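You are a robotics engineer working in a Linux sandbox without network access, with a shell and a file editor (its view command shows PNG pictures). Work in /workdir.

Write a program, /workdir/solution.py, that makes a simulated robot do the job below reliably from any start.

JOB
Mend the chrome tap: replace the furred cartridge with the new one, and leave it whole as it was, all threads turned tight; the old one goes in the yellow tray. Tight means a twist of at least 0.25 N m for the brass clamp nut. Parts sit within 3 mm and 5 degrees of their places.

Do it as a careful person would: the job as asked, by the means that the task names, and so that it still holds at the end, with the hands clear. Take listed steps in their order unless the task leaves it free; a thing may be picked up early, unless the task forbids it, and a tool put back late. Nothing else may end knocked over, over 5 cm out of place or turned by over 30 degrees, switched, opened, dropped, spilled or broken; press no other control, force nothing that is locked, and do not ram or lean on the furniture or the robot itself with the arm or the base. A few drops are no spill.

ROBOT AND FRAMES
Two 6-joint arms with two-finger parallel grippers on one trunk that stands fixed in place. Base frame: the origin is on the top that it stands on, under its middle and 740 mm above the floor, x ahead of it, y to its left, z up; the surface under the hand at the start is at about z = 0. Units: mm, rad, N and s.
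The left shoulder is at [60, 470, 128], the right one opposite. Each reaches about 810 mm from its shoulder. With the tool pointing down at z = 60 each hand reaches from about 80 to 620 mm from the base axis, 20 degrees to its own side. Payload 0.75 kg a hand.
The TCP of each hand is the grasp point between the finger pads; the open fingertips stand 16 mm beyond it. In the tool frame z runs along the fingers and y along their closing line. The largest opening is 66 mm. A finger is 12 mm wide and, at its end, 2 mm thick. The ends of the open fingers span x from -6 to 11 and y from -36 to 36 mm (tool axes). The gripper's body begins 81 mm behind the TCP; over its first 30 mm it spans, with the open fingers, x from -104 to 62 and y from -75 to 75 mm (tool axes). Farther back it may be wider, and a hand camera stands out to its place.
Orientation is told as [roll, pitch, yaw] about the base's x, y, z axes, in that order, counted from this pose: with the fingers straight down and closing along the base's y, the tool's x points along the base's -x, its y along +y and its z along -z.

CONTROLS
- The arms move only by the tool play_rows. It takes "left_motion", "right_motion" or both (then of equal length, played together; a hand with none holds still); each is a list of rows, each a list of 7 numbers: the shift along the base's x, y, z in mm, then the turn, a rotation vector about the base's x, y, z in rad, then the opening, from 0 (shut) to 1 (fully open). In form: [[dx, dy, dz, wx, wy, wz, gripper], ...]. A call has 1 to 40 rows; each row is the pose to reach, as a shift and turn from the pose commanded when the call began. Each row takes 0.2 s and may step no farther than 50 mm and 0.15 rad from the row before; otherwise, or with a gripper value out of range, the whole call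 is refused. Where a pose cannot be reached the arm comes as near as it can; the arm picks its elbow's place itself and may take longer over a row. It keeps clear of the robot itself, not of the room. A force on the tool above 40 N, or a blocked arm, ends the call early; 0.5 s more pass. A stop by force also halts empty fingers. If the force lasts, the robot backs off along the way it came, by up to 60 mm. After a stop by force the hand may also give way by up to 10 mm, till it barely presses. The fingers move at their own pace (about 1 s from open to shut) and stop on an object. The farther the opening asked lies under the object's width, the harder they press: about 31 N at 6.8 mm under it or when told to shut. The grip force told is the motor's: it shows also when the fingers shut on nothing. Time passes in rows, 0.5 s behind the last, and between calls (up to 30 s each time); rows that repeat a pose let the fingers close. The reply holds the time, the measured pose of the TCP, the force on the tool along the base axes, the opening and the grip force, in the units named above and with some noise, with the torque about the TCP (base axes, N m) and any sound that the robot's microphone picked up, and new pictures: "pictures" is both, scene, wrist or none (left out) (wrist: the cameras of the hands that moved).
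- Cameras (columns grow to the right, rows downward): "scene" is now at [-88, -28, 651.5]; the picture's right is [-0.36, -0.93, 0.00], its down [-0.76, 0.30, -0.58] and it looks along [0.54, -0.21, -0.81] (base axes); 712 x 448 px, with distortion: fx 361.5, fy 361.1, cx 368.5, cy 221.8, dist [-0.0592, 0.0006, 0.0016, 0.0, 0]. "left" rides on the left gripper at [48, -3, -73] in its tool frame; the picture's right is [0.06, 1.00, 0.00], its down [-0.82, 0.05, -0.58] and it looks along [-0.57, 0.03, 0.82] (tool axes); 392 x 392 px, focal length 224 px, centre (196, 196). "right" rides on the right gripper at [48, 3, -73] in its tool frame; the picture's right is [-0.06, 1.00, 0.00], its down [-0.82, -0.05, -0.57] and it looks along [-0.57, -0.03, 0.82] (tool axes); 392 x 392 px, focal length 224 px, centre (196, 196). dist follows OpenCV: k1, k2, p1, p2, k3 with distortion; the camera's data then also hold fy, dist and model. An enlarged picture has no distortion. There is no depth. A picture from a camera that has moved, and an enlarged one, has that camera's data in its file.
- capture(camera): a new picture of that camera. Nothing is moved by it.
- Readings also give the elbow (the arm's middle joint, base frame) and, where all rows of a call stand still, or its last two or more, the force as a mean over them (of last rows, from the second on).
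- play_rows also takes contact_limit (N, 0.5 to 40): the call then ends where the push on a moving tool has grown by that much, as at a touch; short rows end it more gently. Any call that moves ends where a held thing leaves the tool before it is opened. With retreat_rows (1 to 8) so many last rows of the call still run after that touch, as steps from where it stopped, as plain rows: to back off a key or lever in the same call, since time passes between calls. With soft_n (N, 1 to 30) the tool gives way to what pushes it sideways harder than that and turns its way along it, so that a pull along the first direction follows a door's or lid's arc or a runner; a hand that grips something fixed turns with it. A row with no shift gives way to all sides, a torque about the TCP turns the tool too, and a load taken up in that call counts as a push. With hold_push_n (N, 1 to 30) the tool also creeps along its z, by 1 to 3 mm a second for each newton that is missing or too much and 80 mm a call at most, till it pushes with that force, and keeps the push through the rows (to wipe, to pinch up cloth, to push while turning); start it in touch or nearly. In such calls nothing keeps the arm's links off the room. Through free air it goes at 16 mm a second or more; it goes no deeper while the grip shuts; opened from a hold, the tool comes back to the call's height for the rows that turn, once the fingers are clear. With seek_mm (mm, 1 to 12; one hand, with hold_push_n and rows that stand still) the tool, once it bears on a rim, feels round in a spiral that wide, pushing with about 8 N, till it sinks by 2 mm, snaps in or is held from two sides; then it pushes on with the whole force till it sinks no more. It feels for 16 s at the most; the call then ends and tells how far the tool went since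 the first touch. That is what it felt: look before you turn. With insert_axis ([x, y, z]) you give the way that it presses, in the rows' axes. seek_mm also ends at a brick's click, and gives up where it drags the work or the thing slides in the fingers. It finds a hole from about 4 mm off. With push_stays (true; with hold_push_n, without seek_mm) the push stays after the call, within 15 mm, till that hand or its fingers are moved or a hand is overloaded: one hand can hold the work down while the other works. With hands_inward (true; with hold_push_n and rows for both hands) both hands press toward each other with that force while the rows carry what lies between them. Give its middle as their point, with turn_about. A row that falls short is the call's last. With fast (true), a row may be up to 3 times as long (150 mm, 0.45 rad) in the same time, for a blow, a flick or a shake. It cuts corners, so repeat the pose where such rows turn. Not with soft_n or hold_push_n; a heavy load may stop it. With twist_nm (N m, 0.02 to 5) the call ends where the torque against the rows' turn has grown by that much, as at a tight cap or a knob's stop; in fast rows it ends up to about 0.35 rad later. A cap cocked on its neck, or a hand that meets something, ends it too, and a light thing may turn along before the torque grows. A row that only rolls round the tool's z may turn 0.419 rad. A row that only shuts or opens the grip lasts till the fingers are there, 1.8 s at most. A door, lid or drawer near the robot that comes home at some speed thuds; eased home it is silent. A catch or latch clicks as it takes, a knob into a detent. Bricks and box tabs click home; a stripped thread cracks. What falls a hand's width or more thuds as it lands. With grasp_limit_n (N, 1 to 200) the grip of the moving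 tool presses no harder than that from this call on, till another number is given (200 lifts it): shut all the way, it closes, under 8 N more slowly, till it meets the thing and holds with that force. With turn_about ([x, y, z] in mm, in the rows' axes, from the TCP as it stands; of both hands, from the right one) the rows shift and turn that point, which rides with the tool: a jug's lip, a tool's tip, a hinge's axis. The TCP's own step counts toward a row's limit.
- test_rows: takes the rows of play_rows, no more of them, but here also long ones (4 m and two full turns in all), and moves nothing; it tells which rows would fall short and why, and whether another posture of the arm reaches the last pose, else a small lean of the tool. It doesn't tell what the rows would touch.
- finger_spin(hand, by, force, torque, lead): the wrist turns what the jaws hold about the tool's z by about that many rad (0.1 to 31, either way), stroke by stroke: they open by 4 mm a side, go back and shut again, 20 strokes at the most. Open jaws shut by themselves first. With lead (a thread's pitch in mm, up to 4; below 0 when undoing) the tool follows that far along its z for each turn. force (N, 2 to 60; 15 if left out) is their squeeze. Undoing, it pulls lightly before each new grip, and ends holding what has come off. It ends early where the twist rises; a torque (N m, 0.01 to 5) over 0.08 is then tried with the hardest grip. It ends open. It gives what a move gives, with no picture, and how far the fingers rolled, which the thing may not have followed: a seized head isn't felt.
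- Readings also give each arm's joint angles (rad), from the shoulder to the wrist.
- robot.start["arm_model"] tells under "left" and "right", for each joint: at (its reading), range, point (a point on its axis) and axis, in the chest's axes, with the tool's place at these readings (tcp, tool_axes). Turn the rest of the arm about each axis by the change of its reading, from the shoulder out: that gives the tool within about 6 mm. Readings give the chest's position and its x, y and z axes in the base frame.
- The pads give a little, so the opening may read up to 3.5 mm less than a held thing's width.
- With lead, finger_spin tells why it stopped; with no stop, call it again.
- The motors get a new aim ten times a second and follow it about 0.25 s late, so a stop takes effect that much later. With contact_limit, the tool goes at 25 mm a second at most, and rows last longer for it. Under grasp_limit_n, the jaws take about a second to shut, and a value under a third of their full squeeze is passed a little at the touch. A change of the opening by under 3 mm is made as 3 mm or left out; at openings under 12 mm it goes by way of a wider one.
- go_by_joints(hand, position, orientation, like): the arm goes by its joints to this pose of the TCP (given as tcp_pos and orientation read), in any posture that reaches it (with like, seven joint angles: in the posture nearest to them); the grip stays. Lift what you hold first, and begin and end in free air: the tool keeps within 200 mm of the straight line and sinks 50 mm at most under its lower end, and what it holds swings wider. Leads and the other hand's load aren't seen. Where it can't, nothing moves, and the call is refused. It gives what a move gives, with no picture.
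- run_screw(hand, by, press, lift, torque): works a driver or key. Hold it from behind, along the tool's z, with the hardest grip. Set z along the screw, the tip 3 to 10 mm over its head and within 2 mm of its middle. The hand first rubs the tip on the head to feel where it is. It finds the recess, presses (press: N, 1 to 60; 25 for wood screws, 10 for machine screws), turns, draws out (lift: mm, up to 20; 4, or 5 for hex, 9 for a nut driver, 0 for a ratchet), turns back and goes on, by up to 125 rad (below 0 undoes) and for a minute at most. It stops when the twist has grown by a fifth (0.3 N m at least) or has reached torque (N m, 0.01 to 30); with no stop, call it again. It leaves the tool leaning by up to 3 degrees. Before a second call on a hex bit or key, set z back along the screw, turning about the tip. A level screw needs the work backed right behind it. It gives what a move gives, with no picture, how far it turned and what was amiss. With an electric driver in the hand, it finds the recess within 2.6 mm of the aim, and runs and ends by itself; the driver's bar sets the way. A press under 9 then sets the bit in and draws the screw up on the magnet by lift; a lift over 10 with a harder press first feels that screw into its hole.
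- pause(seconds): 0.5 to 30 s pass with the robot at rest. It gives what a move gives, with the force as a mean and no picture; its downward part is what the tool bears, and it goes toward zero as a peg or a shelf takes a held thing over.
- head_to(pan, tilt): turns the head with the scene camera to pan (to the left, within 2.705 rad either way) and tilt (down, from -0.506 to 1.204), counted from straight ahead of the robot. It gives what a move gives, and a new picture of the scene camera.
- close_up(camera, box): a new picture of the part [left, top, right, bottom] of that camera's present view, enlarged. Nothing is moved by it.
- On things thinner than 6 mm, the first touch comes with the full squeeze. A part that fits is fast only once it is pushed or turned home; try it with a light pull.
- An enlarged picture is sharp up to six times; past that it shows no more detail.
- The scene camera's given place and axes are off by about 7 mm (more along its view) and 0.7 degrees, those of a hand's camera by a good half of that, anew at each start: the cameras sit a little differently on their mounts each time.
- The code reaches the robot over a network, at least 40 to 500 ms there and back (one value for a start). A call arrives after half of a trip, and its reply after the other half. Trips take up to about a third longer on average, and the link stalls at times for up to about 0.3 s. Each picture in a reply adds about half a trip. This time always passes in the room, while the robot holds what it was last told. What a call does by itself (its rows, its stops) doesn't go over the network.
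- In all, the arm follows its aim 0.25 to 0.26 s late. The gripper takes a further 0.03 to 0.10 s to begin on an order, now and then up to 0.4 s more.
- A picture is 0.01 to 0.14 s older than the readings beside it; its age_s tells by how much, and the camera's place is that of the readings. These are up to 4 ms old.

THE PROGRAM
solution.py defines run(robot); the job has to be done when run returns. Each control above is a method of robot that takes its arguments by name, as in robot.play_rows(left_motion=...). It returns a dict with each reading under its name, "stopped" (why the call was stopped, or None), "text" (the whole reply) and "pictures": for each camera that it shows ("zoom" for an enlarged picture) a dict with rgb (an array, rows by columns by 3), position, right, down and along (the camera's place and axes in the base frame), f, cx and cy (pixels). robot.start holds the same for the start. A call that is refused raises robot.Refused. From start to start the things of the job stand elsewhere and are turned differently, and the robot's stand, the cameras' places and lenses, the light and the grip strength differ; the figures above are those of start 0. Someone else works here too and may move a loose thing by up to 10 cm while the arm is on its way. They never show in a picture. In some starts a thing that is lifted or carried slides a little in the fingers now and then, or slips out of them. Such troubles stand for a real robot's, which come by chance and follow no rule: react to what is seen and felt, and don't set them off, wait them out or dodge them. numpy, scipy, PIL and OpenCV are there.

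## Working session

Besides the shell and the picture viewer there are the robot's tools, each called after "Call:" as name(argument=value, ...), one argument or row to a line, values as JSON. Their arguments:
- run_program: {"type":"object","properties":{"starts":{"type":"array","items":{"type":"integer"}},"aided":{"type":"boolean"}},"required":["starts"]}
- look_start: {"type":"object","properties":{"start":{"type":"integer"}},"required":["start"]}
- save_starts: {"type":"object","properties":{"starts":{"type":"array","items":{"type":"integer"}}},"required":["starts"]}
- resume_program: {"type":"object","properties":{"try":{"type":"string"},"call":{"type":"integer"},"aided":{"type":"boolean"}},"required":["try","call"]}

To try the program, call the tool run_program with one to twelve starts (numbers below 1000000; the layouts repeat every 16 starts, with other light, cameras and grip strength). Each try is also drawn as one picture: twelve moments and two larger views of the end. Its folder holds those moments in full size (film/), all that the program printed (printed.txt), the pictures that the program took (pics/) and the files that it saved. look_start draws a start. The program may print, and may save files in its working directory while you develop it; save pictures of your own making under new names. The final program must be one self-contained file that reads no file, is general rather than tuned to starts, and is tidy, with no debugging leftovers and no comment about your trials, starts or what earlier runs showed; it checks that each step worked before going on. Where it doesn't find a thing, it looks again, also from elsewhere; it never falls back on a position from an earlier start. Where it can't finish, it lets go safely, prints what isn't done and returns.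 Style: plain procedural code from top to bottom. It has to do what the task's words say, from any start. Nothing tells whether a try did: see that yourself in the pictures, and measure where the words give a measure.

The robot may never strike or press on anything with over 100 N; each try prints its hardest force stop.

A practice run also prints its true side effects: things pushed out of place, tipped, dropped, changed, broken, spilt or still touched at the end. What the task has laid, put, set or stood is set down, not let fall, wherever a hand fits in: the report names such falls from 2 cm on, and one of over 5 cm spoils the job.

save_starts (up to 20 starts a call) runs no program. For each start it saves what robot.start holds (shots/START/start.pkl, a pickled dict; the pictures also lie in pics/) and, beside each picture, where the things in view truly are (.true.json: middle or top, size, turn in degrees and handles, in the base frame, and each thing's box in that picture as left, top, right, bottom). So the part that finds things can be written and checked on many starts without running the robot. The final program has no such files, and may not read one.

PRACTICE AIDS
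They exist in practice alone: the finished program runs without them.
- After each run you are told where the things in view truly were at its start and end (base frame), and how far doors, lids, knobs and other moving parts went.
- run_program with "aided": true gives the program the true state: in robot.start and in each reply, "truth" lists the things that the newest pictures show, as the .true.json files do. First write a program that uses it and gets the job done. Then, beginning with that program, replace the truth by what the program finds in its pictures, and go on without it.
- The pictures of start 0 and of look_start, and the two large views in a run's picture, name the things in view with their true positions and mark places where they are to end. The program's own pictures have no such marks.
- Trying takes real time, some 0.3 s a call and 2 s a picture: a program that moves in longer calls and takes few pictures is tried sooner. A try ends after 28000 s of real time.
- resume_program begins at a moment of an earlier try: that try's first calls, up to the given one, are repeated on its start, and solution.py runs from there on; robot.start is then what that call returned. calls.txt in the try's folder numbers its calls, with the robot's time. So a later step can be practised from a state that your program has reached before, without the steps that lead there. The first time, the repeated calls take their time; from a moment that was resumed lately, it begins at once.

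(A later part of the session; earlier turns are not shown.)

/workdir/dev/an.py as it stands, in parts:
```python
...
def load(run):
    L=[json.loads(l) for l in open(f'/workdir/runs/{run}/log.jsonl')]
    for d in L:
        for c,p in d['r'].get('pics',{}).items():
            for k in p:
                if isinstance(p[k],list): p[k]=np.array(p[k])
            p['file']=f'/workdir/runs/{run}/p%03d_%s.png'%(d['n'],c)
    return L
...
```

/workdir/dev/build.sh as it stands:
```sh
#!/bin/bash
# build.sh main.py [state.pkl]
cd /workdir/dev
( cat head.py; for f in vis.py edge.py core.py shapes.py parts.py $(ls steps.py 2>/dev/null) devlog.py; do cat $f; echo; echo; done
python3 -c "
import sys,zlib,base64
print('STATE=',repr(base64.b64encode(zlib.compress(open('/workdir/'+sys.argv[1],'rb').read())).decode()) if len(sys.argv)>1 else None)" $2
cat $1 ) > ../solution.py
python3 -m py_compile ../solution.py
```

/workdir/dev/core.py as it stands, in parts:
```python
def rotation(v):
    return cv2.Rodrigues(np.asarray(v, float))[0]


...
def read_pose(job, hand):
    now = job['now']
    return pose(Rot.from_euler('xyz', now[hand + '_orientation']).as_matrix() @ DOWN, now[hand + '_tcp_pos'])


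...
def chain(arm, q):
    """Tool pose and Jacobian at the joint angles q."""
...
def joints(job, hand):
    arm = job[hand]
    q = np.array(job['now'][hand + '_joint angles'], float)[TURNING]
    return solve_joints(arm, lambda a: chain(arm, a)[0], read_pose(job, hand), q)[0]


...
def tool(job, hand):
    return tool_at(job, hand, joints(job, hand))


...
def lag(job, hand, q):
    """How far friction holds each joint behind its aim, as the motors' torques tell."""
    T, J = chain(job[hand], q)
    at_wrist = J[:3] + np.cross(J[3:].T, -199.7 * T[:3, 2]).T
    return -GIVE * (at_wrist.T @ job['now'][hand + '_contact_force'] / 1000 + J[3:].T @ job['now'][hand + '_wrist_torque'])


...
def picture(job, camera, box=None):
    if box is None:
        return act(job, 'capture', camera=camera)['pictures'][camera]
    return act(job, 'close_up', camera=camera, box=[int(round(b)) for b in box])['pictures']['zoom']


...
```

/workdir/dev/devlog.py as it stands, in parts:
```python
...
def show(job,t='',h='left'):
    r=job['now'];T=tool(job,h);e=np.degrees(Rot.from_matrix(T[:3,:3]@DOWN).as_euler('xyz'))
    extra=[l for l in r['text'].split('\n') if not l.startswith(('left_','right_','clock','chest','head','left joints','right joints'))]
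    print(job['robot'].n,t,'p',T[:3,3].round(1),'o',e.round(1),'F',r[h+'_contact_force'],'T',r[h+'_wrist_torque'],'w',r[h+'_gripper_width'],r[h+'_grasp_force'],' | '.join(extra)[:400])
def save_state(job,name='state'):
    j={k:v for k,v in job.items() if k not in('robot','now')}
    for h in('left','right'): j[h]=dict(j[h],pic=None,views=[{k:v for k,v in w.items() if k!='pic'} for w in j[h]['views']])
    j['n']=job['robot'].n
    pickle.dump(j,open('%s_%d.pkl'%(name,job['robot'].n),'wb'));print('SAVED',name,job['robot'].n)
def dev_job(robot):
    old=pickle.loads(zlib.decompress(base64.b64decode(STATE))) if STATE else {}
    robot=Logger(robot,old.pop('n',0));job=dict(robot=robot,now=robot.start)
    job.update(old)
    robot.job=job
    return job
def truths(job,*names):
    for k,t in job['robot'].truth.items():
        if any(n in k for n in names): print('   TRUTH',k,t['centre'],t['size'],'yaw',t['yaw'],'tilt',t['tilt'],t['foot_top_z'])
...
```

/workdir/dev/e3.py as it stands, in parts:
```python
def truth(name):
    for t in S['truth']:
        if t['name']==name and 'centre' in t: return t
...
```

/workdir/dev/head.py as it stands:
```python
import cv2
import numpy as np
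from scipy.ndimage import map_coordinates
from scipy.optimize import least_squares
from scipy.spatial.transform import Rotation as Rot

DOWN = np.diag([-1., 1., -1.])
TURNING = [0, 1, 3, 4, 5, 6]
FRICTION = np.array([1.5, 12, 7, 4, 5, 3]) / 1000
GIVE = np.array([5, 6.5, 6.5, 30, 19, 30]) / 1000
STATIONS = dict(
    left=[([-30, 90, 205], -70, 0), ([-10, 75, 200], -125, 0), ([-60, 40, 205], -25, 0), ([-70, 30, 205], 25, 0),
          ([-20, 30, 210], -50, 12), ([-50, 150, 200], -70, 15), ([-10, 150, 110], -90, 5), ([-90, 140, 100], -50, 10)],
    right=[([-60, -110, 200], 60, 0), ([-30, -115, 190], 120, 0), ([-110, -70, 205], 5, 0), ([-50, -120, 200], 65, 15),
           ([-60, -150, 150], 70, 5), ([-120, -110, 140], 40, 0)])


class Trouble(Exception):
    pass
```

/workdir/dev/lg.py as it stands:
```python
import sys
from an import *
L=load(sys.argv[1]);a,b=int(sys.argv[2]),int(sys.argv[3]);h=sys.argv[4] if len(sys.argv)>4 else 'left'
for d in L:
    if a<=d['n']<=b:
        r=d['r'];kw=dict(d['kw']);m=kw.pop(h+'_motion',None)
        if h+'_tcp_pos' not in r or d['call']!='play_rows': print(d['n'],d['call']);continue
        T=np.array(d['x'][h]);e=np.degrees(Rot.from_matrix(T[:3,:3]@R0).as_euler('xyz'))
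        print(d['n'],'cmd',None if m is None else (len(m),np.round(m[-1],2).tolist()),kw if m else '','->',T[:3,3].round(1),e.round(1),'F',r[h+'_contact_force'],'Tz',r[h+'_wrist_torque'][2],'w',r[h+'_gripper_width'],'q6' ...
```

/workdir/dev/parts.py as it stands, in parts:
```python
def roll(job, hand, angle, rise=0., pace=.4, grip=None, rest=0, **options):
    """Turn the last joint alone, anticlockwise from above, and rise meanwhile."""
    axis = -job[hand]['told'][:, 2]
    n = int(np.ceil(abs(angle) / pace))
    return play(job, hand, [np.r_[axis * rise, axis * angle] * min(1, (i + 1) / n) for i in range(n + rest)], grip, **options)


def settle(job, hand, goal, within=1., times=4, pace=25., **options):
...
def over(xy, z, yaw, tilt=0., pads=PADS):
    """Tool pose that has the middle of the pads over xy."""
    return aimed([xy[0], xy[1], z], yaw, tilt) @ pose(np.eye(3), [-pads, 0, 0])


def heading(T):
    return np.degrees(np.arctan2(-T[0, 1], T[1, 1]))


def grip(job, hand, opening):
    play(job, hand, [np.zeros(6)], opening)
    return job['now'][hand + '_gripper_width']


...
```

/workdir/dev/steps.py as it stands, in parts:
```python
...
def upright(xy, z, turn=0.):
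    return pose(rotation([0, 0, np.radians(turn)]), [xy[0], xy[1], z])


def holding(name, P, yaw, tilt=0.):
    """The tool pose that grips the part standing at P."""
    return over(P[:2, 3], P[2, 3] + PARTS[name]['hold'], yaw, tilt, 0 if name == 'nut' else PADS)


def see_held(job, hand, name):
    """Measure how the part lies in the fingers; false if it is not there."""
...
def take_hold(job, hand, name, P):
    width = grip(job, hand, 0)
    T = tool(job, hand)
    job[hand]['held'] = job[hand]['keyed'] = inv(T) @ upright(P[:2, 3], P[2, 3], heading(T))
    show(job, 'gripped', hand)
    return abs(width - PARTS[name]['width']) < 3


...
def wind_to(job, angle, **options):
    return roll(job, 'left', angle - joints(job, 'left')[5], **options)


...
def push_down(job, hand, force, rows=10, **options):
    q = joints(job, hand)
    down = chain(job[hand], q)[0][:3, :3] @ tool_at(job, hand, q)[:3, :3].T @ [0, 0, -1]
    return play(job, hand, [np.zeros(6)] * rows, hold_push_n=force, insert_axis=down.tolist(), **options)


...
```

```bash
cd /workdir; sed 's/stops so far: [0-9]*, the hardest at [0-9]* N//' runs/023_start2/printed.txt | cut -c1-260 | head -24
```

```text
227   stem 96.5 [227.755  59.442] cartridge [  0.7   0.6 148. ] lean [ 0. -0.] seen 0.83  slab (56, 0.38) | T ([390.0, 41.0, 122.0], 7.0, 0)
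234 gripped p [ -0.2   1.  145.1] o [ -0.2  -0.2 -35.2] F [14.2, -17.9, 3.8] T [0.26, 0.17, -0.03] w 16.5 33.0 
235 rolled p [ -1.7  -0.9 152. ] o [-0.7 -0.6 39.8] F [-4.5, 5.0, -5.0] T [-0.31, -0.15, 0.01] w 16.5 33.1 
236 swept p [ -1.2  -1.  142.5] o [-0.9 -0.6 44.3] F [11.5, -14.4, 10.4] T [0.33, 0.29, 0.0] w 16.5 33.6 
   TRUTH new cartridge [389.0, 41.0, 119.0] [25.0, 25.0, 80.0] yaw 86.0 tilt 1 [79.0, 159.0]
238 swept p [ -1.2  -1.  141.7] o [-1.1 -0.6 47.8] F [8.8, -11.9, 8.0] T [0.22, 0.19, -0.05] w 16.5 33.0 
   TRUTH new cartridge [389.0, 41.0, 118.0] [25.0, 25.0, 80.0] yaw 90.0 tilt 1 [78.0, 159.0]
240 swept p [ -1.   -0.9 141.7] o [-1.4 -0.5 51.4] F [10.1, -13.2, 12.2] T [0.34, 0.26, -0.15] w 16.5 33.4 
   TRUTH new cartridge [389.0, 41.0, 118.0] [25.0, 25.0, 80.0] yaw 93.0 tilt 1 [78.0, 158.0]
242 swept p [ -0.8  -1.  141.6] o [-1.5 -0.3 54.9] F [2.1, -2.1, 3.0] T [-0.05, -0.08, -0.18] w 16.5 33.0 
   TRUTH new cartridge [389.0, 42.0, 118.0] [25.0, 25.0, 80.0] yaw 94.0 tilt 1 [78.0, 158.0]
249   stem 4.6 [ 57.962 250.64 ] cartridge [  0.3   0.3 144.6] lean [ 0. -0.] seen 0.89  slab (67, 0.37) | T ([389.0, 41.0, 118.0], 94.0, 0)
SAVED state 250
253   on mat ring [ 35.7 145.3  18. ] lean [-0.  0.] seen 0.94  slab (32, 0.53) | T ([422.0, 187.0, 14.0], -50.0, 0)
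255   on mat ring [ 35.3 145.2  18. ] lean [-0.  0.] seen 1.00  slab None | T ([422.0, 187.0, 14.0], -50.0, 0)
259 gripped p [ 35.8 137.5  25.6] o [  0.   -0.  -35.6] F [-2.5, 1.2, 7.0] T [-0.04, 0.17, 0.02] w 30.0 33.2 
261   held ring [ 37.  142.5  54.5] lean [ -7.8 -10.7] seen 0.62 in tool [ 0.8  2.5 17.9] slab None | T ([419.0, 185.0, 60.0], -50.0, 0)
265   held ring [ -0.4   4.1 190. ] lean [ 6.3 11. ] seen 0.95 in tool [5.3 0.1 7. ] slab (192, 0.09) | T ([388.0, 44.0, 185.0], -49.0, 13)
266 line up [-1.9 -0.2 45.5] p [  3.6  -3.2 181.2] o [ -2.4   2.  -34.9] F [-3.4, 4.5, -0.4] T [-0.16, -0.02, -0.02] w 30.0 32.2 left hand out of reach, approached as far as the arm can: row 6 (row 6: the arm is stretched; short by 4.0 mm and 0.035 rad) | 
267 line up [ 0.3  1.2 39.4] p [  5.6  -2.  175.1] o [ -0.4   2.1 -35.1] F [3.3, -4.0, 1.6] T [0.19, 0.27, -0.03] w 30.0 33.3 
268 line up [-1.1  2.1 36.9] p [  4.4  -1.2 172.6] o [  0.    3.  -34.7] F [-4.2, 5.3, -0.7] T [-0.24, -0.2, 0.05] w 30.0 32.8 
269 line up [-0.4 -0.6 32.3] p [  5.1  -3.9 168. ] o [ -0.4   2.9 -34.9] F [0.0, 0.2, -3.7] T [0.05, -0.02, 0.03] w 30.0 32.7 
270   held ring [  1.2  -1.1 161.6] lean [ 1.7 -0.9] seen 0.95 in tool [5.1 0.1 7.2] slab (184, 0.1) | T ([390.0, 40.0, 157.0], -49.0, 3)
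SAVED state 270
```

```bash
cd /workdir/dev
cat > e13.py <<'E'
def run(robot):
    job=dev_job(robot);tot=0
    def rl(a,**k):
        q=joints(job,'left')[5];roll(job,'left',a,**k);d=joints(job,'left')[5]-q
        return d
    tot+=rl(-2.9,hold_push_n=5);show(job,'%.2f'%tot);see_held(job,'left','nut')
    for a in (5.2,5.2,3.):
        grip(job,'left',.85);wind_to(job,2.6)
        P=upright(job['axis'],137.5+tot/4.19)
        settle(job,'left',holding('nut',P,heading(tool(job,'left'))),1.5,3);take_hold(job,'left','nut',P)
        tot+=rl(-a,hold_push_n=5,twist_nm=.25);show(job,'%.2f'%tot);see_held(job,'left','nut')
    grip(job,'left',.85);wind_to(job,2.6)
    settle(job,'left',holding('nut',upright(job['axis'],133.5),heading(tool(job,'left'))),1.5,3);take_hold(job,'left','nut',P)
    save_state(job)
    for k in range(30):
        tot+=rl(-.15,pace=.05);T=job['now']['left_wrist_torque'][2];print('%.2f'%tot,T,end=' | ')
        if T>.2: picture(job,'left');truths(job,'nut','body')
        if T>.8: break
E
./build.sh e13.py runs/023_start2/state_300.pkl
```

```text
(no output)
```

Call:
resume_program(
  try="023_start2",
  call=300,
  aided=true,
)

```text
start 2: the program ran to its end; ended at 464 s after 58 calls; force stops 1, the hardest at 40 N; side effects: tp nut is still touched; picture: runs/024_start2/film.png
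truly, at the start (base frame, mm): new cartridge middle [485.0, -90.0, 49.0], turned -7.0 degrees; chrome shroud middle [390.0, 40.0, 120.0], turned -90.0 degrees; chrome tap lever middle [357.0, 40.0, 152.0], turned -90.0 degrees; yellow tray top [250.0, -175.0, 13.0], turned -90.0 degrees; yellow tray middle [250.0, -175.0, 24.0], turned -90.0 degrees; mixer tap body middle [344.0, 40.0, 62.0], turned -90.0 degrees; green work shorts middle [111.0, 795.0, 33.0], its own corners (two of the hem, then the upper outer ends) [[59.0, 803.0, 1.0], [64.0, 686.0, 1.0], [172.0, 672.0, 3.0], [199.0, 821.0, 3.0]], the middle of its top edge [127.0, 716.0, 1.0], 18% lying open; plumbing job board middle [350.0, 40.0, 14.0], turned -90.0 degrees; tap leaflet middle [620.0, 40.0, 133.0], turned -90.0 degrees
truly, at the end (base frame, mm): new cartridge middle [389.0, 41.0, 118.0], turned 93.0 degrees; red thrust ring middle [389.0, 41.0, 125.0], turned -51.0 degrees; brass clamp nut middle [389.0, 41.0, 120.0], turned -19.0 degrees; chrome shroud middle [389.0, 275.0, 28.0], turned -90.0 degrees; chrome tap lever middle [260.0, 276.0, 22.0], turned -90.0 degrees; furred cartridge middle [252.0, -182.0, 26.0], turned 20.0 degrees; yellow tray top [250.0, -175.0, 13.0], turned -90.0 degrees; mixer tap body middle [343.0, 41.0, 62.0], turned -90.0 degrees; plumbing job board middle [350.0, 40.0, 14.0], turned -90.0 degrees; tap leaflet middle [620.0, 40.0, 133.0], turned -90.0 degrees; yellow tray middle [250.0, -175.0, 24.0], turned -90.0 degrees
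301 -2.86 p [  0.6  -0.8 128.2] o [ -3.7   1.9 159.3] F [8.3, -9.1, 18.3] T [-0.21, 0.22, 0.08] w 40.3 33.3 stops so far: 1, the hardest at 52 N
302   held nut [  0.5  -0.1 137.1] lean [-0.6 -0.6] seen 0.80 in tool [ 0.2 -1.1 -8.7] slab (170, 0.08) | T ([389.0, 41.0, 123.0], 84.0, 0)
308 gripped p [ -0.5  -0.1 132.3] o [   0.3   -0.  -106.5] F [2.0, -2.9, -3.0] T [-0.22, 0.05, -0.03] w 39.9 32.5 stops so far: 2, the hardest at 52 N
309 -4.95 p [ -0.7   0.3 132.8] o [ -3.8  -2.1 132.8] F [8.6, -10.5, 12.7] T [-0.23, 0.69, 0.04] w 40.3 33.4 left hand out of reach, approached as far as the arm can: row 6 (row 6: joint 6 at its end (1 is at the shoulder); short by 0.0 mm and 0.279 rad) | stops so far: 2, the hardest at 52 N
310   held nut [  0.5   0.  136.6] lean [-0.2  0.2] seen 0.79 in tool [ 0.3 -0.8 -3.8] slab (141, 0.14) | T ([389.0, 41.0, 123.0], -32.0, 0)
316 gripped p [  0.8  -0.6 131.7] o [ 0.1 -0.2 95.3] F [6.7, -7.4, 0.2] T [0.19, 0.2, -0.07] w 40.7 33.6 stops so far: 2, the hardest at 52 N
317 -10.16 p [  1.7   0.2 126.7] o [  3.   -1.  158.2] F [-10.8, 14.7, 5.8] T [-0.07, -0.21, 0.12] w 40.2 31.1 stops so far: 2, the hardest at 52 N
318   held nut [  0.6  -0.  135.6] lean [-0.3 -0.2] seen 0.83 in tool [-1.1  1.1 -8.8] slab (166, 0.07) | T ([389.0, 41.0, 121.0], 24.0, 0)
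322 gripped p [  0.8  -0.5 130.3] o [ 0.4  0.2 98. ] F [2.6, -3.4, 3.7] T [0.28, 0.37, 0.03] w 40.6 32.5 stops so far: 2, the hardest at 52 N
323 -13.19 p [  0.1   2.3 128. ] o [ -2.9  -5.6 -73.3] F [-12.5, 15.8, -0.5] T [-0.08, -0.17, 0.06] w 40.3 31.5 stops so far: 2, the hardest at 52 N
324   held nut [  0.6   0.  135.1] lean [-0.2 -0.1] seen 0.86 in tool [-2.7 -0.6 -7.2] slab (76, 0.27) | T ([389.0, 41.0, 121.0], -116.0, 0)
328 gripped p [  1.2  -1.3 128.9] o [  0.1   0.3 100. ] F [-8.4, 11.1, -0.5] T [-0.31, -0.34, 0.03] w 40.7 33.2 stops so far: 2, the hardest at 52 N
SAVED state 328
-13.33 0.05 | -13.47 0.04 | -13.63 0.03 | -13.77 0.05 | -13.92 0.08 | -14.07 0.06 | -14.22 0.0 | -14.37 0.01 | -14.53 -0.01 | -14.68 0.01 | -14.83 0.04 | -14.99 0.01 | -15.14 0.0 | -15.30 0.04 | -15.46 0.1 | -15.61 0.07 | -15.76 0.09 | -15.92 0.04 | -16.07 0.09 | -16.22 0.08 | -16.37 0.11 | -16.51 0.09 | -16.67 0.11 | -16.82 0.1 | -16.96 -0.02 | -17.11 0.15 | -17.26 0.09 | -17.40 0.11 | -17.56 0.1 | -17.71 0.08 |
```

```bash
cd /workdir; sed 's/stops so far: [0-9]*, the hardest at [0-9]* N//' runs/024_start2/printed.txt | cut -c1-260 | head -16
```

```text
301 -2.86 p [  0.6  -0.8 128.2] o [ -3.7   1.9 159.3] F [8.3, -9.1, 18.3] T [-0.21, 0.22, 0.08] w 40.3 33.3 
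302   held nut [  0.5  -0.1 137.1] lean [-0.6 -0.6] seen 0.80 in tool [ 0.2 -1.1 -8.7] slab (170, 0.08) | T ([389.0, 41.0, 123.0], 84.0, 0)
308 gripped p [ -0.5  -0.1 132.3] o [   0.3   -0.  -106.5] F [2.0, -2.9, -3.0] T [-0.22, 0.05, -0.03] w 39.9 32.5 
309 -4.95 p [ -0.7   0.3 132.8] o [ -3.8  -2.1 132.8] F [8.6, -10.5, 12.7] T [-0.23, 0.69, 0.04] w 40.3 33.4 left hand out of reach, approached as far as the arm can: row 6 (row 6: joint 6 at its end (1 is at the shoulder); short by 0.0 mm and 0.279 rad) | 
310   held nut [  0.5   0.  136.6] lean [-0.2  0.2] seen 0.79 in tool [ 0.3 -0.8 -3.8] slab (141, 0.14) | T ([389.0, 41.0, 123.0], -32.0, 0)
316 gripped p [  0.8  -0.6 131.7] o [ 0.1 -0.2 95.3] F [6.7, -7.4, 0.2] T [0.19, 0.2, -0.07] w 40.7 33.6 
317 -10.16 p [  1.7   0.2 126.7] o [  3.   -1.  158.2] F [-10.8, 14.7, 5.8] T [-0.07, -0.21, 0.12] w 40.2 31.1 
318   held nut [  0.6  -0.  135.6] lean [-0.3 -0.2] seen 0.83 in tool [-1.1  1.1 -8.8] slab (166, 0.07) | T ([389.0, 41.0, 121.0], 24.0, 0)
322 gripped p [  0.8  -0.5 130.3] o [ 0.4  0.2 98. ] F [2.6, -3.4, 3.7] T [0.28, 0.37, 0.03] w 40.6 32.5 
323 -13.19 p [  0.1   2.3 128. ] o [ -2.9  -5.6 -73.3] F [-12.5, 15.8, -0.5] T [-0.08, -0.17, 0.06] w 40.3 31.5 
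324   held nut [  0.6   0.  135.1] lean [-0.2 -0.1] seen 0.86 in tool [-2.7 -0.6 -7.2] slab (76, 0.27) | T ([389.0, 41.0, 121.0], -116.0, 0)
328 gripped p [  1.2  -1.3 128.9] o [  0.1   0.3 100. ] F [-8.4, 11.1, -0.5] T [-0.31, -0.34, 0.03] w 40.7 33.2 
SAVED state 328
-13.33 0.05 | -13.47 0.04 | -13.63 0.03 | -13.77 0.05 | -13.92 0.08 | -14.07 0.06 | -14.22 0.0 | -14.37 0.01 | -14.53 -0.01 | -14.68 0.01 | -14.83 0.04 | -14.99 0.01 | -15.14 0.0 | -15.30 0.04 | -15.46 0.1 | -15.61 0.07 | -15.76 0.09 | -15.92 0.04 | -16.07 0.0
```

```bash
cd /workdir/dev; python3 lg.py 024_start2 301 331 | cut -c1-250; python3 - <<'E'
from an import *
L=load('024_start2')
for d in L:
    if d['n'] in (301,304): print(d['r']['text'][-700:],'\n')
E
```

```text
301 cmd (8, [0.0, 0.0, 0.0, -0.11, -0.04, -2.9, 0.0]) {'hold_push_n': 5} -> [  0.6  -0.8 128.2] [ -3.7   1.9 159.3] F [8.3, -9.1, 18.3] Tz 0.08 w 40.3 q6 -2.58 
302 close_up
303 cmd (1, [0.0, 0.0, 0.0, 0.0, 0.0, 0.0, 0.85]) {} -> [  0.1   2.3 119.6] [ -4.6   0.8 158. ] F [8.6, -7.6, 14.1] Tz -0.09 w 55.7 q6 -2.604 
304 cmd (14, [0.0, 0.0, 0.0, 0.2, 0.07, 5.2, 0.85]) {} -> [-20.6 -23.2 110.3] [   0.3   -1.3 -106.2] F [-9.2, 12.1, -5.1] Tz -0.07 w 56.6 q6 -0.902 stopped in row 7 (left hand): the force on the tool passed i
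305 cmd (2, [21.2, 23.79, 23.23, 0.02, -0.0, -0.01, 0.85]) {} -> [  4.5   2.4 125.7] [  -0.9    0.5 -105.8] F [-3.3, 5.4, -5.0] Tz 0.03 w 56.3 q6 -0.956 
306 cmd (1, [-3.85, -2.06, 5.41, -0.01, -0.01, -0.0, 0.85]) {} -> [ -0.2  -1.1 128.1] [  -0.5    0.4 -106.5] F [15.1, -18.4, 4.7] Tz -0.02 w 56.3 q6 -0.956 
307 cmd (1, [0.92, 1.26, 3.41, -0.01, -0.01, 0.01, 0.85]) {} -> [ -1.   -0.3 132.6] [   0.2    0.  -106.6] F [15.1, -17.8, 3.7] Tz 0.01 w 56.3 q6 -0.956 
308 cmd (1, [0.0, 0.0, 0.0, 0.0, 0.0, 0.0, 0.0]) {} -> [ -0.5  -0.1 132.3] [   0.3   -0.  -106.5] F [2.0, -2.9, -3.0] Tz -0.03 w 39.9 q6 -0.958 
309 cmd (13, [0.0, 0.0, 0.0, -0.09, -0.09, -5.2, 0.0]) {'hold_push_n': 5, 'twist_nm': 0.25} -> [ -0.7   0.3 132.8] [ -3.8  -2.1 132.8] F [8.6, -10.5, 12.7] Tz 0.04 w 40.3 q6 -3.047 
310 close_up
311 cmd (1, [0.0, 0.0, 0.0, 0.0, 0.0, 0.0, 0.85]) {} -> [  0.1   0.  129.9] [ -4.4  -1.8 133. ] F [6.4, -6.1, 4.1] Tz 0.06 w 56.3 q6 -3.051 
312 cmd (15, [0.0, 0.0, 0.0, 0.1, 0.09, 5.65, 0.85]) {} -> [ -2.3  -0.1 129.7] [-4.5 -4.1 95.9] F [-12.2, 14.4, -4.8] Tz 0.02 w 56.3 q6 2.601 
313 cmd (2, [3.26, -0.78, 5.34, -0.09, 0.06, -0.0, 0.85]) {} -> [  3.8  -0.1 129. ] [-0.1 -0.3 96.4] F [4.0, -6.0, 0.4] Tz 0.02 w 56.3 q6 2.571 
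314 cmd (1, [-3.32, 0.28, 2.18, -0.01, 0.0, -0.01, 0.85]) {} -> [  1.3   1.1 124.1] [ 0.5 -0.4 95.5] F [15.1, -17.8, 3.1] Tz -0.01 w 56.3 q6 2.557 
315 cmd (1, [-0.32, -1.07, 7.92, -0.01, -0.01, 0.0, 0.85]) {} -> [ -0.5  -1.1 130.9] [ 0.2 -0.2 95.2] F [-1.0, 1.2, -5.4] Tz 0.03 w 56.3 q6 2.557 
316 cmd (1, [0.0, 0.0, 0.0, 0.0, 0.0, 0.0, 0.0]) {} -> [  0.8  -0.6 131.7] [ 0.1 -0.2 95.3] F [6.7, -7.4, 0.2] Tz -0.07 w 40.7 q6 2.557 
317 cmd (13, [0.0, 0.0, 0.0, -0.38, -0.61, -5.15, 0.0]) {'hold_push_n': 5, 'twist_nm': 0.25} -> [  1.7   0.2 126.7] [  3.   -1.  158.2] F [-10.8, 14.7, 5.8] Tz 0.12 w 40.2 q6 -2.649 
318 close_up
319 cmd (1, [0.0, 0.0, 0.0, 0.0, 0.0, 0.0, 0.85]) {} -> [ -2.2  -4.  120. ] [  2.8  -1.7 157.3] F [-1.1, 2.3, 2.8] Tz -0.07 w 56.1 q6 -2.656 
320 cmd (14, [0.0, 0.0, 0.0, 0.38, 0.62, 5.2, 0.85]) {} -> [ -3.8  -4.3 117.8] [-0.4  0.7 97.5] F [-11.0, 13.2, -3.9] Tz 0.05 w 56.1 q6 2.608 
321 cmd (1, [4.94, 4.31, 12.34, 0.01, 0.01, -0.01, 0.85]) {} -> [  1.4  -0.5 129.8] [ 0.1  0.2 98.1] F [-12.0, 15.3, -4.2] Tz 0.05 w 56.1 q6 2.604 
322 cmd (1, [0.0, 0.0, 0.0, 0.0, 0.0, 0.0, 0.0]) {} -> [  0.8  -0.5 130.3] [ 0.4  0.2 98. ] F [2.6, -3.4, 3.7] Tz 0.03 w 40.6 q6 2.602 
323 cmd (8, [0.0, 0.0, 0.0, -0.25, -0.32, -2.97, 0.0]) {'hold_push_n': 5, 'twist_nm': 0.25} -> [  0.1   2.3 128. ] [ -2.9  -5.6 -73.3] F [-12.5, 15.8, -0.5] Tz 0.06 w 40.3 q6 -0.428 
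324 close_up
325 cmd (1, [0.0, 0.0, 0.0, 0.0, 0.0, 0.0, 0.85]) {} -> [ -0.1   0.4 127.6] [ -3.2  -5.8 -74.1] F [-7.9, 9.0, -2.8] Tz -0.03 w 56.3 q6 -0.442 
326 cmd (8, [0.0, 0.0, 0.0, 0.25, 0.33, 3.01, 0.85]) {} -> [  0.5  -0.1 129.4] [ 0.2 -0.  99.8] F [-11.7, 13.6, -4.2] Tz 0.01 w 56.3 q6 2.635 
327 cmd (1, [0.4, 0.15, -1.06, 0.0, -0.0, 0.0, 0.85]) {} -> [  0.5  -0.3 129.4] [ 0.3  0.1 99.9] F [-5.6, 4.8, -0.6] Tz -0.02 w 56.3 q6 2.637 
328 cmd (1, [0.0, 0.0, 0.0, 0.0, 0.0, 0.0, 0.0]) {} -> [  1.2  -1.3 128.9] [  0.1   0.3 100. ] F [-8.4, 11.1, -0.5] Tz 0.03 w 40.7 q6 2.639 
329 cmd (3, [0.0, 0.0, 0.0, -0.01, -0.02, -0.15, 0.0]) {} -> [  1.1  -1.6 128.7] [-0.2  0.3 91.8] F [8.0, -10.7, 11.2] Tz 0.05 w 40.6 q6 2.499 
330 cmd (3, [0.0, 0.0, 0.0, -0.01, -0.02, -0.15, 0.0]) {} -> [  1.   -1.8 128.6] [-0.7  0.4 83.3] F [5.5, -7.8, 9.0] Tz 0.04 w 40.5 q6 2.351 
331 cmd (3, [0.0, 0.0, 0.0, -0.01, -0.02, -0.15, 0.0]) {} -> [  0.5  -1.9 128.4] [-1.4  0.7 74.6] F [9.5, -13.4, 10.8] Tz 0.03 w 40.5 q6 2.201 
08]
left_gripper_width: 40.3
left_grasp_force: 33.3
left_joint angles: [0.906, 0.724, 0.0, 0.792, 0.009, 1.66, -2.58]
left_elbow: [210.0, 279.1, 312.9]
right_tcp_pos: [264.3, -300.0, 246.0]
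right_orientation: [-0.087, -0.001, 0.565]
right_contact_force: [0.1, 0.8, 0.3]
right_wrist_torque: [-0.02, -0.01, -0.02]
right_gripper_width: 65.9
right_grasp_force: 0.1
right_joint angles: [0.759, -0.298, 0.0, 1.827, -0.086, 1.628, 0.187]
right_elbow: [37.1, -492.2, 432.0]
left joints allow a turn about the tool's z of: [0.349, -5.585]
chest position: [0.1, 0.0, 127.8]
chest axes: [[1.0, 0.0, 0.0002], [0.0, 1.0, 0.0], [-0.0002, 0.0, 1.0]]
head pan, tilt: [0.0, 0.949]
stops so far: 1, the hardest at 52 N 

cp_pos: [264.3, -299.9, 246.0]
right_orientation: [-0.087, -0.001, 0.565]
right_contact_force: [-1.2, 0.6, -1.0]
right_wrist_torque: [0.04, -0.01, 0.02]
right_gripper_width: 65.9
right_grasp_force: 0.0
right_joint angles: [0.759, -0.298, 0.0, 1.827, -0.086, 1.628, 0.187]
right_elbow: [37.1, -492.2, 432.0]
left joints allow a turn about the tool's z of: [2.094, -3.84]
chest position: [0.1, 0.0, 127.8]
chest axes: [[1.0, 0.0001, 0.0], [-0.0001, 1.0, 0.0], [0.0, 0.0, 1.0]]
head pan, tilt: [0.0, 0.949]
stops so far: 2, the hardest at 52 N
stopped in row 7 (left hand): the force on the tool passed its limit at 40 N (the readings are from after the stop); the commanded pose is now the measured one 
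```

```bash
cd /workdir/dev
cat > t22.py <<'E'
from lab import *
job=pickle.load(open('/workdir/runs/015_start2/state_44.pkl','rb'));told=job['left']['told']
L=[d for d in load('022_start2') if 44<d['n']<=225]+[d for d in load('023_start2') if 225<d['n']<=300]+[d for d in load('024_start2') if d['n']>300]
out=[]
for d in L:
    m=d['kw'].get('left_motion')
    if not m: continue
    job['now']=d['r'];told=rotation(m[-1][3:6])@told
    q=joints(job,'left');C=chain(job['left'],q-lag(job,'left',q))[0]
    if d['r']['stopped']: told=read_pose(job,'left')[:3,:3]
    e=(told[:,2]-C[:3,2])[:2]*1000;e2=(told[:,2]-read_pose(job,'left')[:3,2])[:2]*1000
    T=np.array(d['x']['left'])
    if np.hypot(*T[:2,3])<30 and d['n']<335: out.append('%d%s%s(%d,%d)'%(d['n'],'H'*('hold_push_n' in d['kw']),'S'*bool(d['r']['stopped']),*e))
print(' '.join(out))
E
python3 t22.py
cat > e14.py <<'E'
def run(robot):
    job=dev_job(robot);job['robot'].n=358;tot=-17.71;arm=job['left']
    q=joints(job,'left');arm['told']=chain(arm,q-lag(job,'left',q))[0][:3,:3]
    grip(job,'left',.85);G=lambda:over(job['axis'],130,heading(tool(job,'left')),pads=0)
    settle(job,'left',G(),1.5,3);wind_to(job,.5);settle(job,'left',G(),1.5,3);grip(job,'left',0);show(job);save_state(job)
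    for k in range(34):
        q=joints(job,'left')[5];roll(job,'left',-.1,pace=.034);tot+=joints(job,'left')[5]-q;T=job['now']['left_wrist_torque'][2];print('%.2f'%tot,T,end=' | ')
        if T>.2: picture(job,'left');print([(t['yaw'],t['foot_top_z']) for k,t in job['robot'].truth.items() if 'nut' in k or 'body' in k],job['now']['text'].split('\n')[-1][:40])
        if T>.9: break
E
./build.sh e14.py runs/024_start2/state_328.pkl
```

```text
48(9,-3) 50(56,-59) 51(49,-59) 52(44,-49) 53(56,-56) 54(32,-31) 55(10,-8) 67(4,1) 69(56,-67) 70(51,-60) 71(52,-55) 72(54,-51) 73(50,-51) 74(41,-39) 75(33,-34) 76(21,-23) 77(13,-6) 78(13,-5) 79(11,0) 80(8,2) 92(0,5) 94(58,-56) 95(44,-51) 96(44,-52) 97(34,-42) 98(39,-50) 99(44,-43) 100(35,-53) 101(12,-35) 102(6,-28) 103(-1,-12) 104(-14,15) 105(-9,5) 106(14,-11) 107(14,-25) 108(34,-41) 109(38,-50) 110(25,-35) 111(42,-44) 112(34,-41) 113(18,-32) 114(10,-30) 115(-3,-9) 116(0,-4) 117(6,-3) 118(11,-9) 119(10,-22) 120(23,-34) 121(31,-43) 122(35,-59) 123(27,-50) 124(30,-39) 125(23,-30) 126(5,-3) 127(1,2) 128(-2,3) 129(2,-3) 142(6,8) 144(55,-54) 145(52,-51) 146(43,-54) 147(48,-53) 148(54,-59) 149(29,-35) 150(38,-38) 151(16,0) 152(10,3) 153(6,0) 167(-18,13) 225(-12,1) 228(27,-44) 229(28,-46) 230(23,-43) 231(18,-38) 232(27,-47) 233(22,-36) 234(23,-39) 235(6,-32) 236H(-9,-16) 238H(-9,-17) 240H(-22,-3) 242H(-14,-10) 244(-8,-14) 245(-3,-20) 246(-6,-21) 247(-23,21) 264(-3,12) 266(7,55) 267(32,29) 268(1,53) 269(46,0) 271H(-9,63) 273(15,39) 274(9,48) 275(8,56) 276(61,-2) 292(7,44) 294(50,-8) 295(45,5) 296(41,3) 297(31,12) 299H(-14,58) 301H(-46,40) 303(-20,-2) 305(23,-18) 306(32,-35) 307(30,-40) 308(28,-30) 309H(43,-72) 311(47,-119) 312(-33,-116) 313(-19,-143) 314(-3,-160) 315(1,-156) 316(2,-159) 317H(34,-43) 319(78,-88) 320(-29,-121) 321(-32,-115)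 322(-14,-122) 323H(7,109) 325(35,94) 326(-27,-121) 327(-16,-126) 328(-38,-100) 329(-46,-95) 330(-57,-92) 331(-69,-84) 332(-75,-68) 333(-77,-67) 334(-99,-55)
```

Call:
resume_program(
  try="024_start2",
  call=358,
  aided=true,
)

```text
start 2: the program ran to its end; ended at 513 s after 51 calls; force stops 1, the hardest at 40 N; side effects: none; picture: runs/025_start2/film.png
truly, at the start (base frame, mm): new cartridge middle [485.0, -90.0, 49.0], turned -7.0 degrees; chrome shroud middle [390.0, 40.0, 120.0], turned -90.0 degrees; chrome tap lever middle [357.0, 40.0, 152.0], turned -90.0 degrees; yellow tray top [250.0, -175.0, 13.0], turned -90.0 degrees; yellow tray middle [250.0, -175.0, 24.0], turned -90.0 degrees; mixer tap body middle [344.0, 40.0, 62.0], turned -90.0 degrees; green work shorts middle [111.0, 795.0, 33.0], its own corners (two of the hem, then the upper outer ends) [[59.0, 803.0, 1.0], [64.0, 686.0, 1.0], [172.0, 672.0, 3.0], [199.0, 821.0, 3.0]], the middle of its top edge [127.0, 716.0, 1.0], 18% lying open; plumbing job board middle [350.0, 40.0, 14.0], turned -90.0 degrees; tap leaflet middle [620.0, 40.0, 133.0], turned -90.0 degrees
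truly, at the end (base frame, mm): new cartridge middle [389.0, 41.0, 118.0], turned 91.0 degrees; brass clamp nut middle [389.0, 41.0, 120.0], turned -50.0 degrees; chrome shroud middle [388.0, 275.0, 28.0], turned -90.0 degrees; chrome tap lever middle [259.0, 276.0, 22.0], turned -90.0 degrees; furred cartridge middle [252.0, -181.0, 26.0], turned 20.0 degrees; yellow tray top [250.0, -175.0, 13.0], turned -90.0 degrees; mixer tap body middle [342.0, 41.0, 62.0], turned -90.0 degrees; plumbing job board middle [350.0, 40.0, 14.0], turned -90.0 degrees; tap leaflet middle [620.0, 40.0, 133.0], turned -90.0 degrees; yellow tray middle [250.0, -175.0, 24.0], turned -90.0 degrees
365  p [  1.   -0.5 130.1] o [ -0.5  -0.5 -22.8] F [15.8, -19.9, 4.0] T [0.62, 0.14, -0.01] w 41.2 34.1 stops so far: 2, the hardest at 52 N
SAVED state 365
-17.80 0.11 | -17.90 0.04 | -18.00 0.09 | -18.10 0.11 | -18.20 0.01 | -18.30 0.04 | -18.40 0.09 | -18.50 0.04 | -18.60 0.04 | -18.70 0.05 | -18.80 0.03 | -18.90 0.13 | -18.98 0.23 | [(-92.0, [106.0, 133.0]), (-90.0, [9.0, 114.0])] stops so far: 2, the hardest at 52 N
-19.07 0.34 | [(-96.0, [106.0, 133.0]), (-90.0, [9.0, 114.0])] stops so far: 2, the hardest at 52 N
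-19.18 0.26 | [(-96.0, [106.0, 133.0]), (-90.0, [9.0, 114.0])] stops so far: 2, the hardest at 52 N
-19.26 0.44 | [(-96.0, [106.0, 133.0]), (-90.0, [9.0, 114.0])] stops so far: 2, the hardest at 52 N
-19.35 0.46 | [(-98.0, [106.0, 133.0]), (-90.0, [9.0, 114.0])] stops so far: 2, the hardest at 52 N
-19.45 0.49 | [(-100.0, [106.0, 133.0]), (-90.0, [9.0, 114.0])] stops so far: 2, the hardest at 52 N
-19.59 0.13 | -19.67 0.32 | [(-100.0, [106.0, 133.0]), (-90.0, [9.0, 114.0])] stops so far: 2, the hardest at 52 N
-19.78 0.28 | [(-100.0, [106.0, 133.0]), (-90.0, [9.0, 114.0])] stops so far: 2, the hardest at 52 N
-19.91 0.06 | -20.01 0.02 | -20.09 0.25 | [(-100.0, [107.0, 134.0]), (-90.0, [8.0, 116.0])] stops so far: 2, the hardest at 52 N
-20.18 0.39 | [(-82.0, [107.0, 135.0]), (-90.0, [7.0, 117.0])] stops so far: 2, the hardest at 52 N
-20.21 -0.07 | -20.31 0.02 | -20.40 0.02 | -20.51 0.04 | -20.61 0.0 | -20.71 0.04 | -20.81 0.05 | -20.92 0.05 | -21.01 0.07 |
```

```bash
cd /workdir/dev
sed -i "s/bool(d\['r'\]\['stopped'\]),\*e))/bool(d['r']['stopped']),*e2))/" t22.py; python3 t22.py; python3 - <<'E'
from an import *
L=load('022_start2')
for d in L:
    if d['n'] in (160,162,163,164): print(d['n'],d['r']['left_orientation'],d['r']['left_tcp_pos'],d['r']['stopped'])
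E
```

```text
48(19,-13) 50(33,-34) 51(31,-36) 52(32,-31) 53(36,-34) 54(34,-31) 55(20,-15) 67(18,-13) 69(33,-37) 70(33,-35) 71(37,-36) 72(36,-34) 73(35,-33) 74(34,-34) 75(34,-34) 76(24,-24) 77(19,-16) 78(20,-15) 79(21,-13) 80(21,-15) 92(18,-12) 94(35,-34) 95(31,-31) 96(29,-32) 97(25,-29) 98(28,-33) 99(31,-29) 100(18,-34) 101(12,-31) 102(3,-21) 103(3,-16) 104(7,-16) 105(14,-12) 106(11,-9) 107(9,-21) 108(20,-29) 109(21,-33) 110(22,-35) 111(27,-30) 112(19,-25) 113(11,-28) 114(7,-23) 115(5,-17) 116(7,-17) 117(13,-15) 118(12,-14) 119(6,-19) 120(13,-24) 121(19,-35) 122(21,-41) 123(20,-38) 124(24,-31) 125(18,-21) 126(10,-11) 127(7,-8) 128(7,-10) 129(9,-13) 142(19,-10) 144(35,-30) 145(32,-30) 146(29,-34) 147(32,-34) 148(34,-37) 149(34,-37) 150(33,-27) 151(20,-10) 152(19,-9) 153(17,-16) 167(-3,-1) 225(-5,-2) 228(10,-22) 229(9,-23) 230(8,-23) 231(6,-21) 232(8,-23) 233(9,-15) 234(7,-18) 235(1,-29) 236H(-1,-27) 238H(-2,-26) 240H(-5,-24) 242H(-5,-21) 244(-2,-24) 245(0,-27) 246(0,-29) 247(-5,2) 264(-1,8) 266(15,41) 267(22,38) 268(15,36) 269(34,16) 271H(11,42) 273(15,36) 274(18,40) 275(19,39) 276(37,22) 292(14,34) 294(31,18) 295(28,22) 296(28,21) 297(26,22) 299H(8,41) 301H(-2,-31) 303(10,-51) 305(13,-14) 306(19,-23) 307(14,-22) 308(13,-20) 309H(53,-117) 311(45,-121) 312(-25,-123) 313(-22,-135) 314(-15,-139) 315(-10,-143) 316(-12,-143) 317H(78,-89) 319(87,-96) 320(-22,-128) 321(-22,-124) 322(-17,-124) 323H(28,89) 325(33,95) 326(-19,-128) 327(-13,-126) 328(-17,-123) 329(-30,-121) 330(-44,-112) 331(-59,-97) 332(-65,-91) 333(-75,-80) 334(-86,-65)
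160 [-0.07, 0.044, -0.564] [423.6, 188.5, 27.4] None
162 [-0.07, 0.04, -0.565] [423.8, 188.5, 27.4] stopped in row 2 (left hand): the force on the tool passed its limit at 52 N (the readings are from after the stop); the commanded pose is now the measured one
163 [-0.063, 0.046, -0.557] [426.7, 194.3, 27.6] None
164 [-0.075, 0.051, -0.578] [423.0, 186.8, 95.6] None
```

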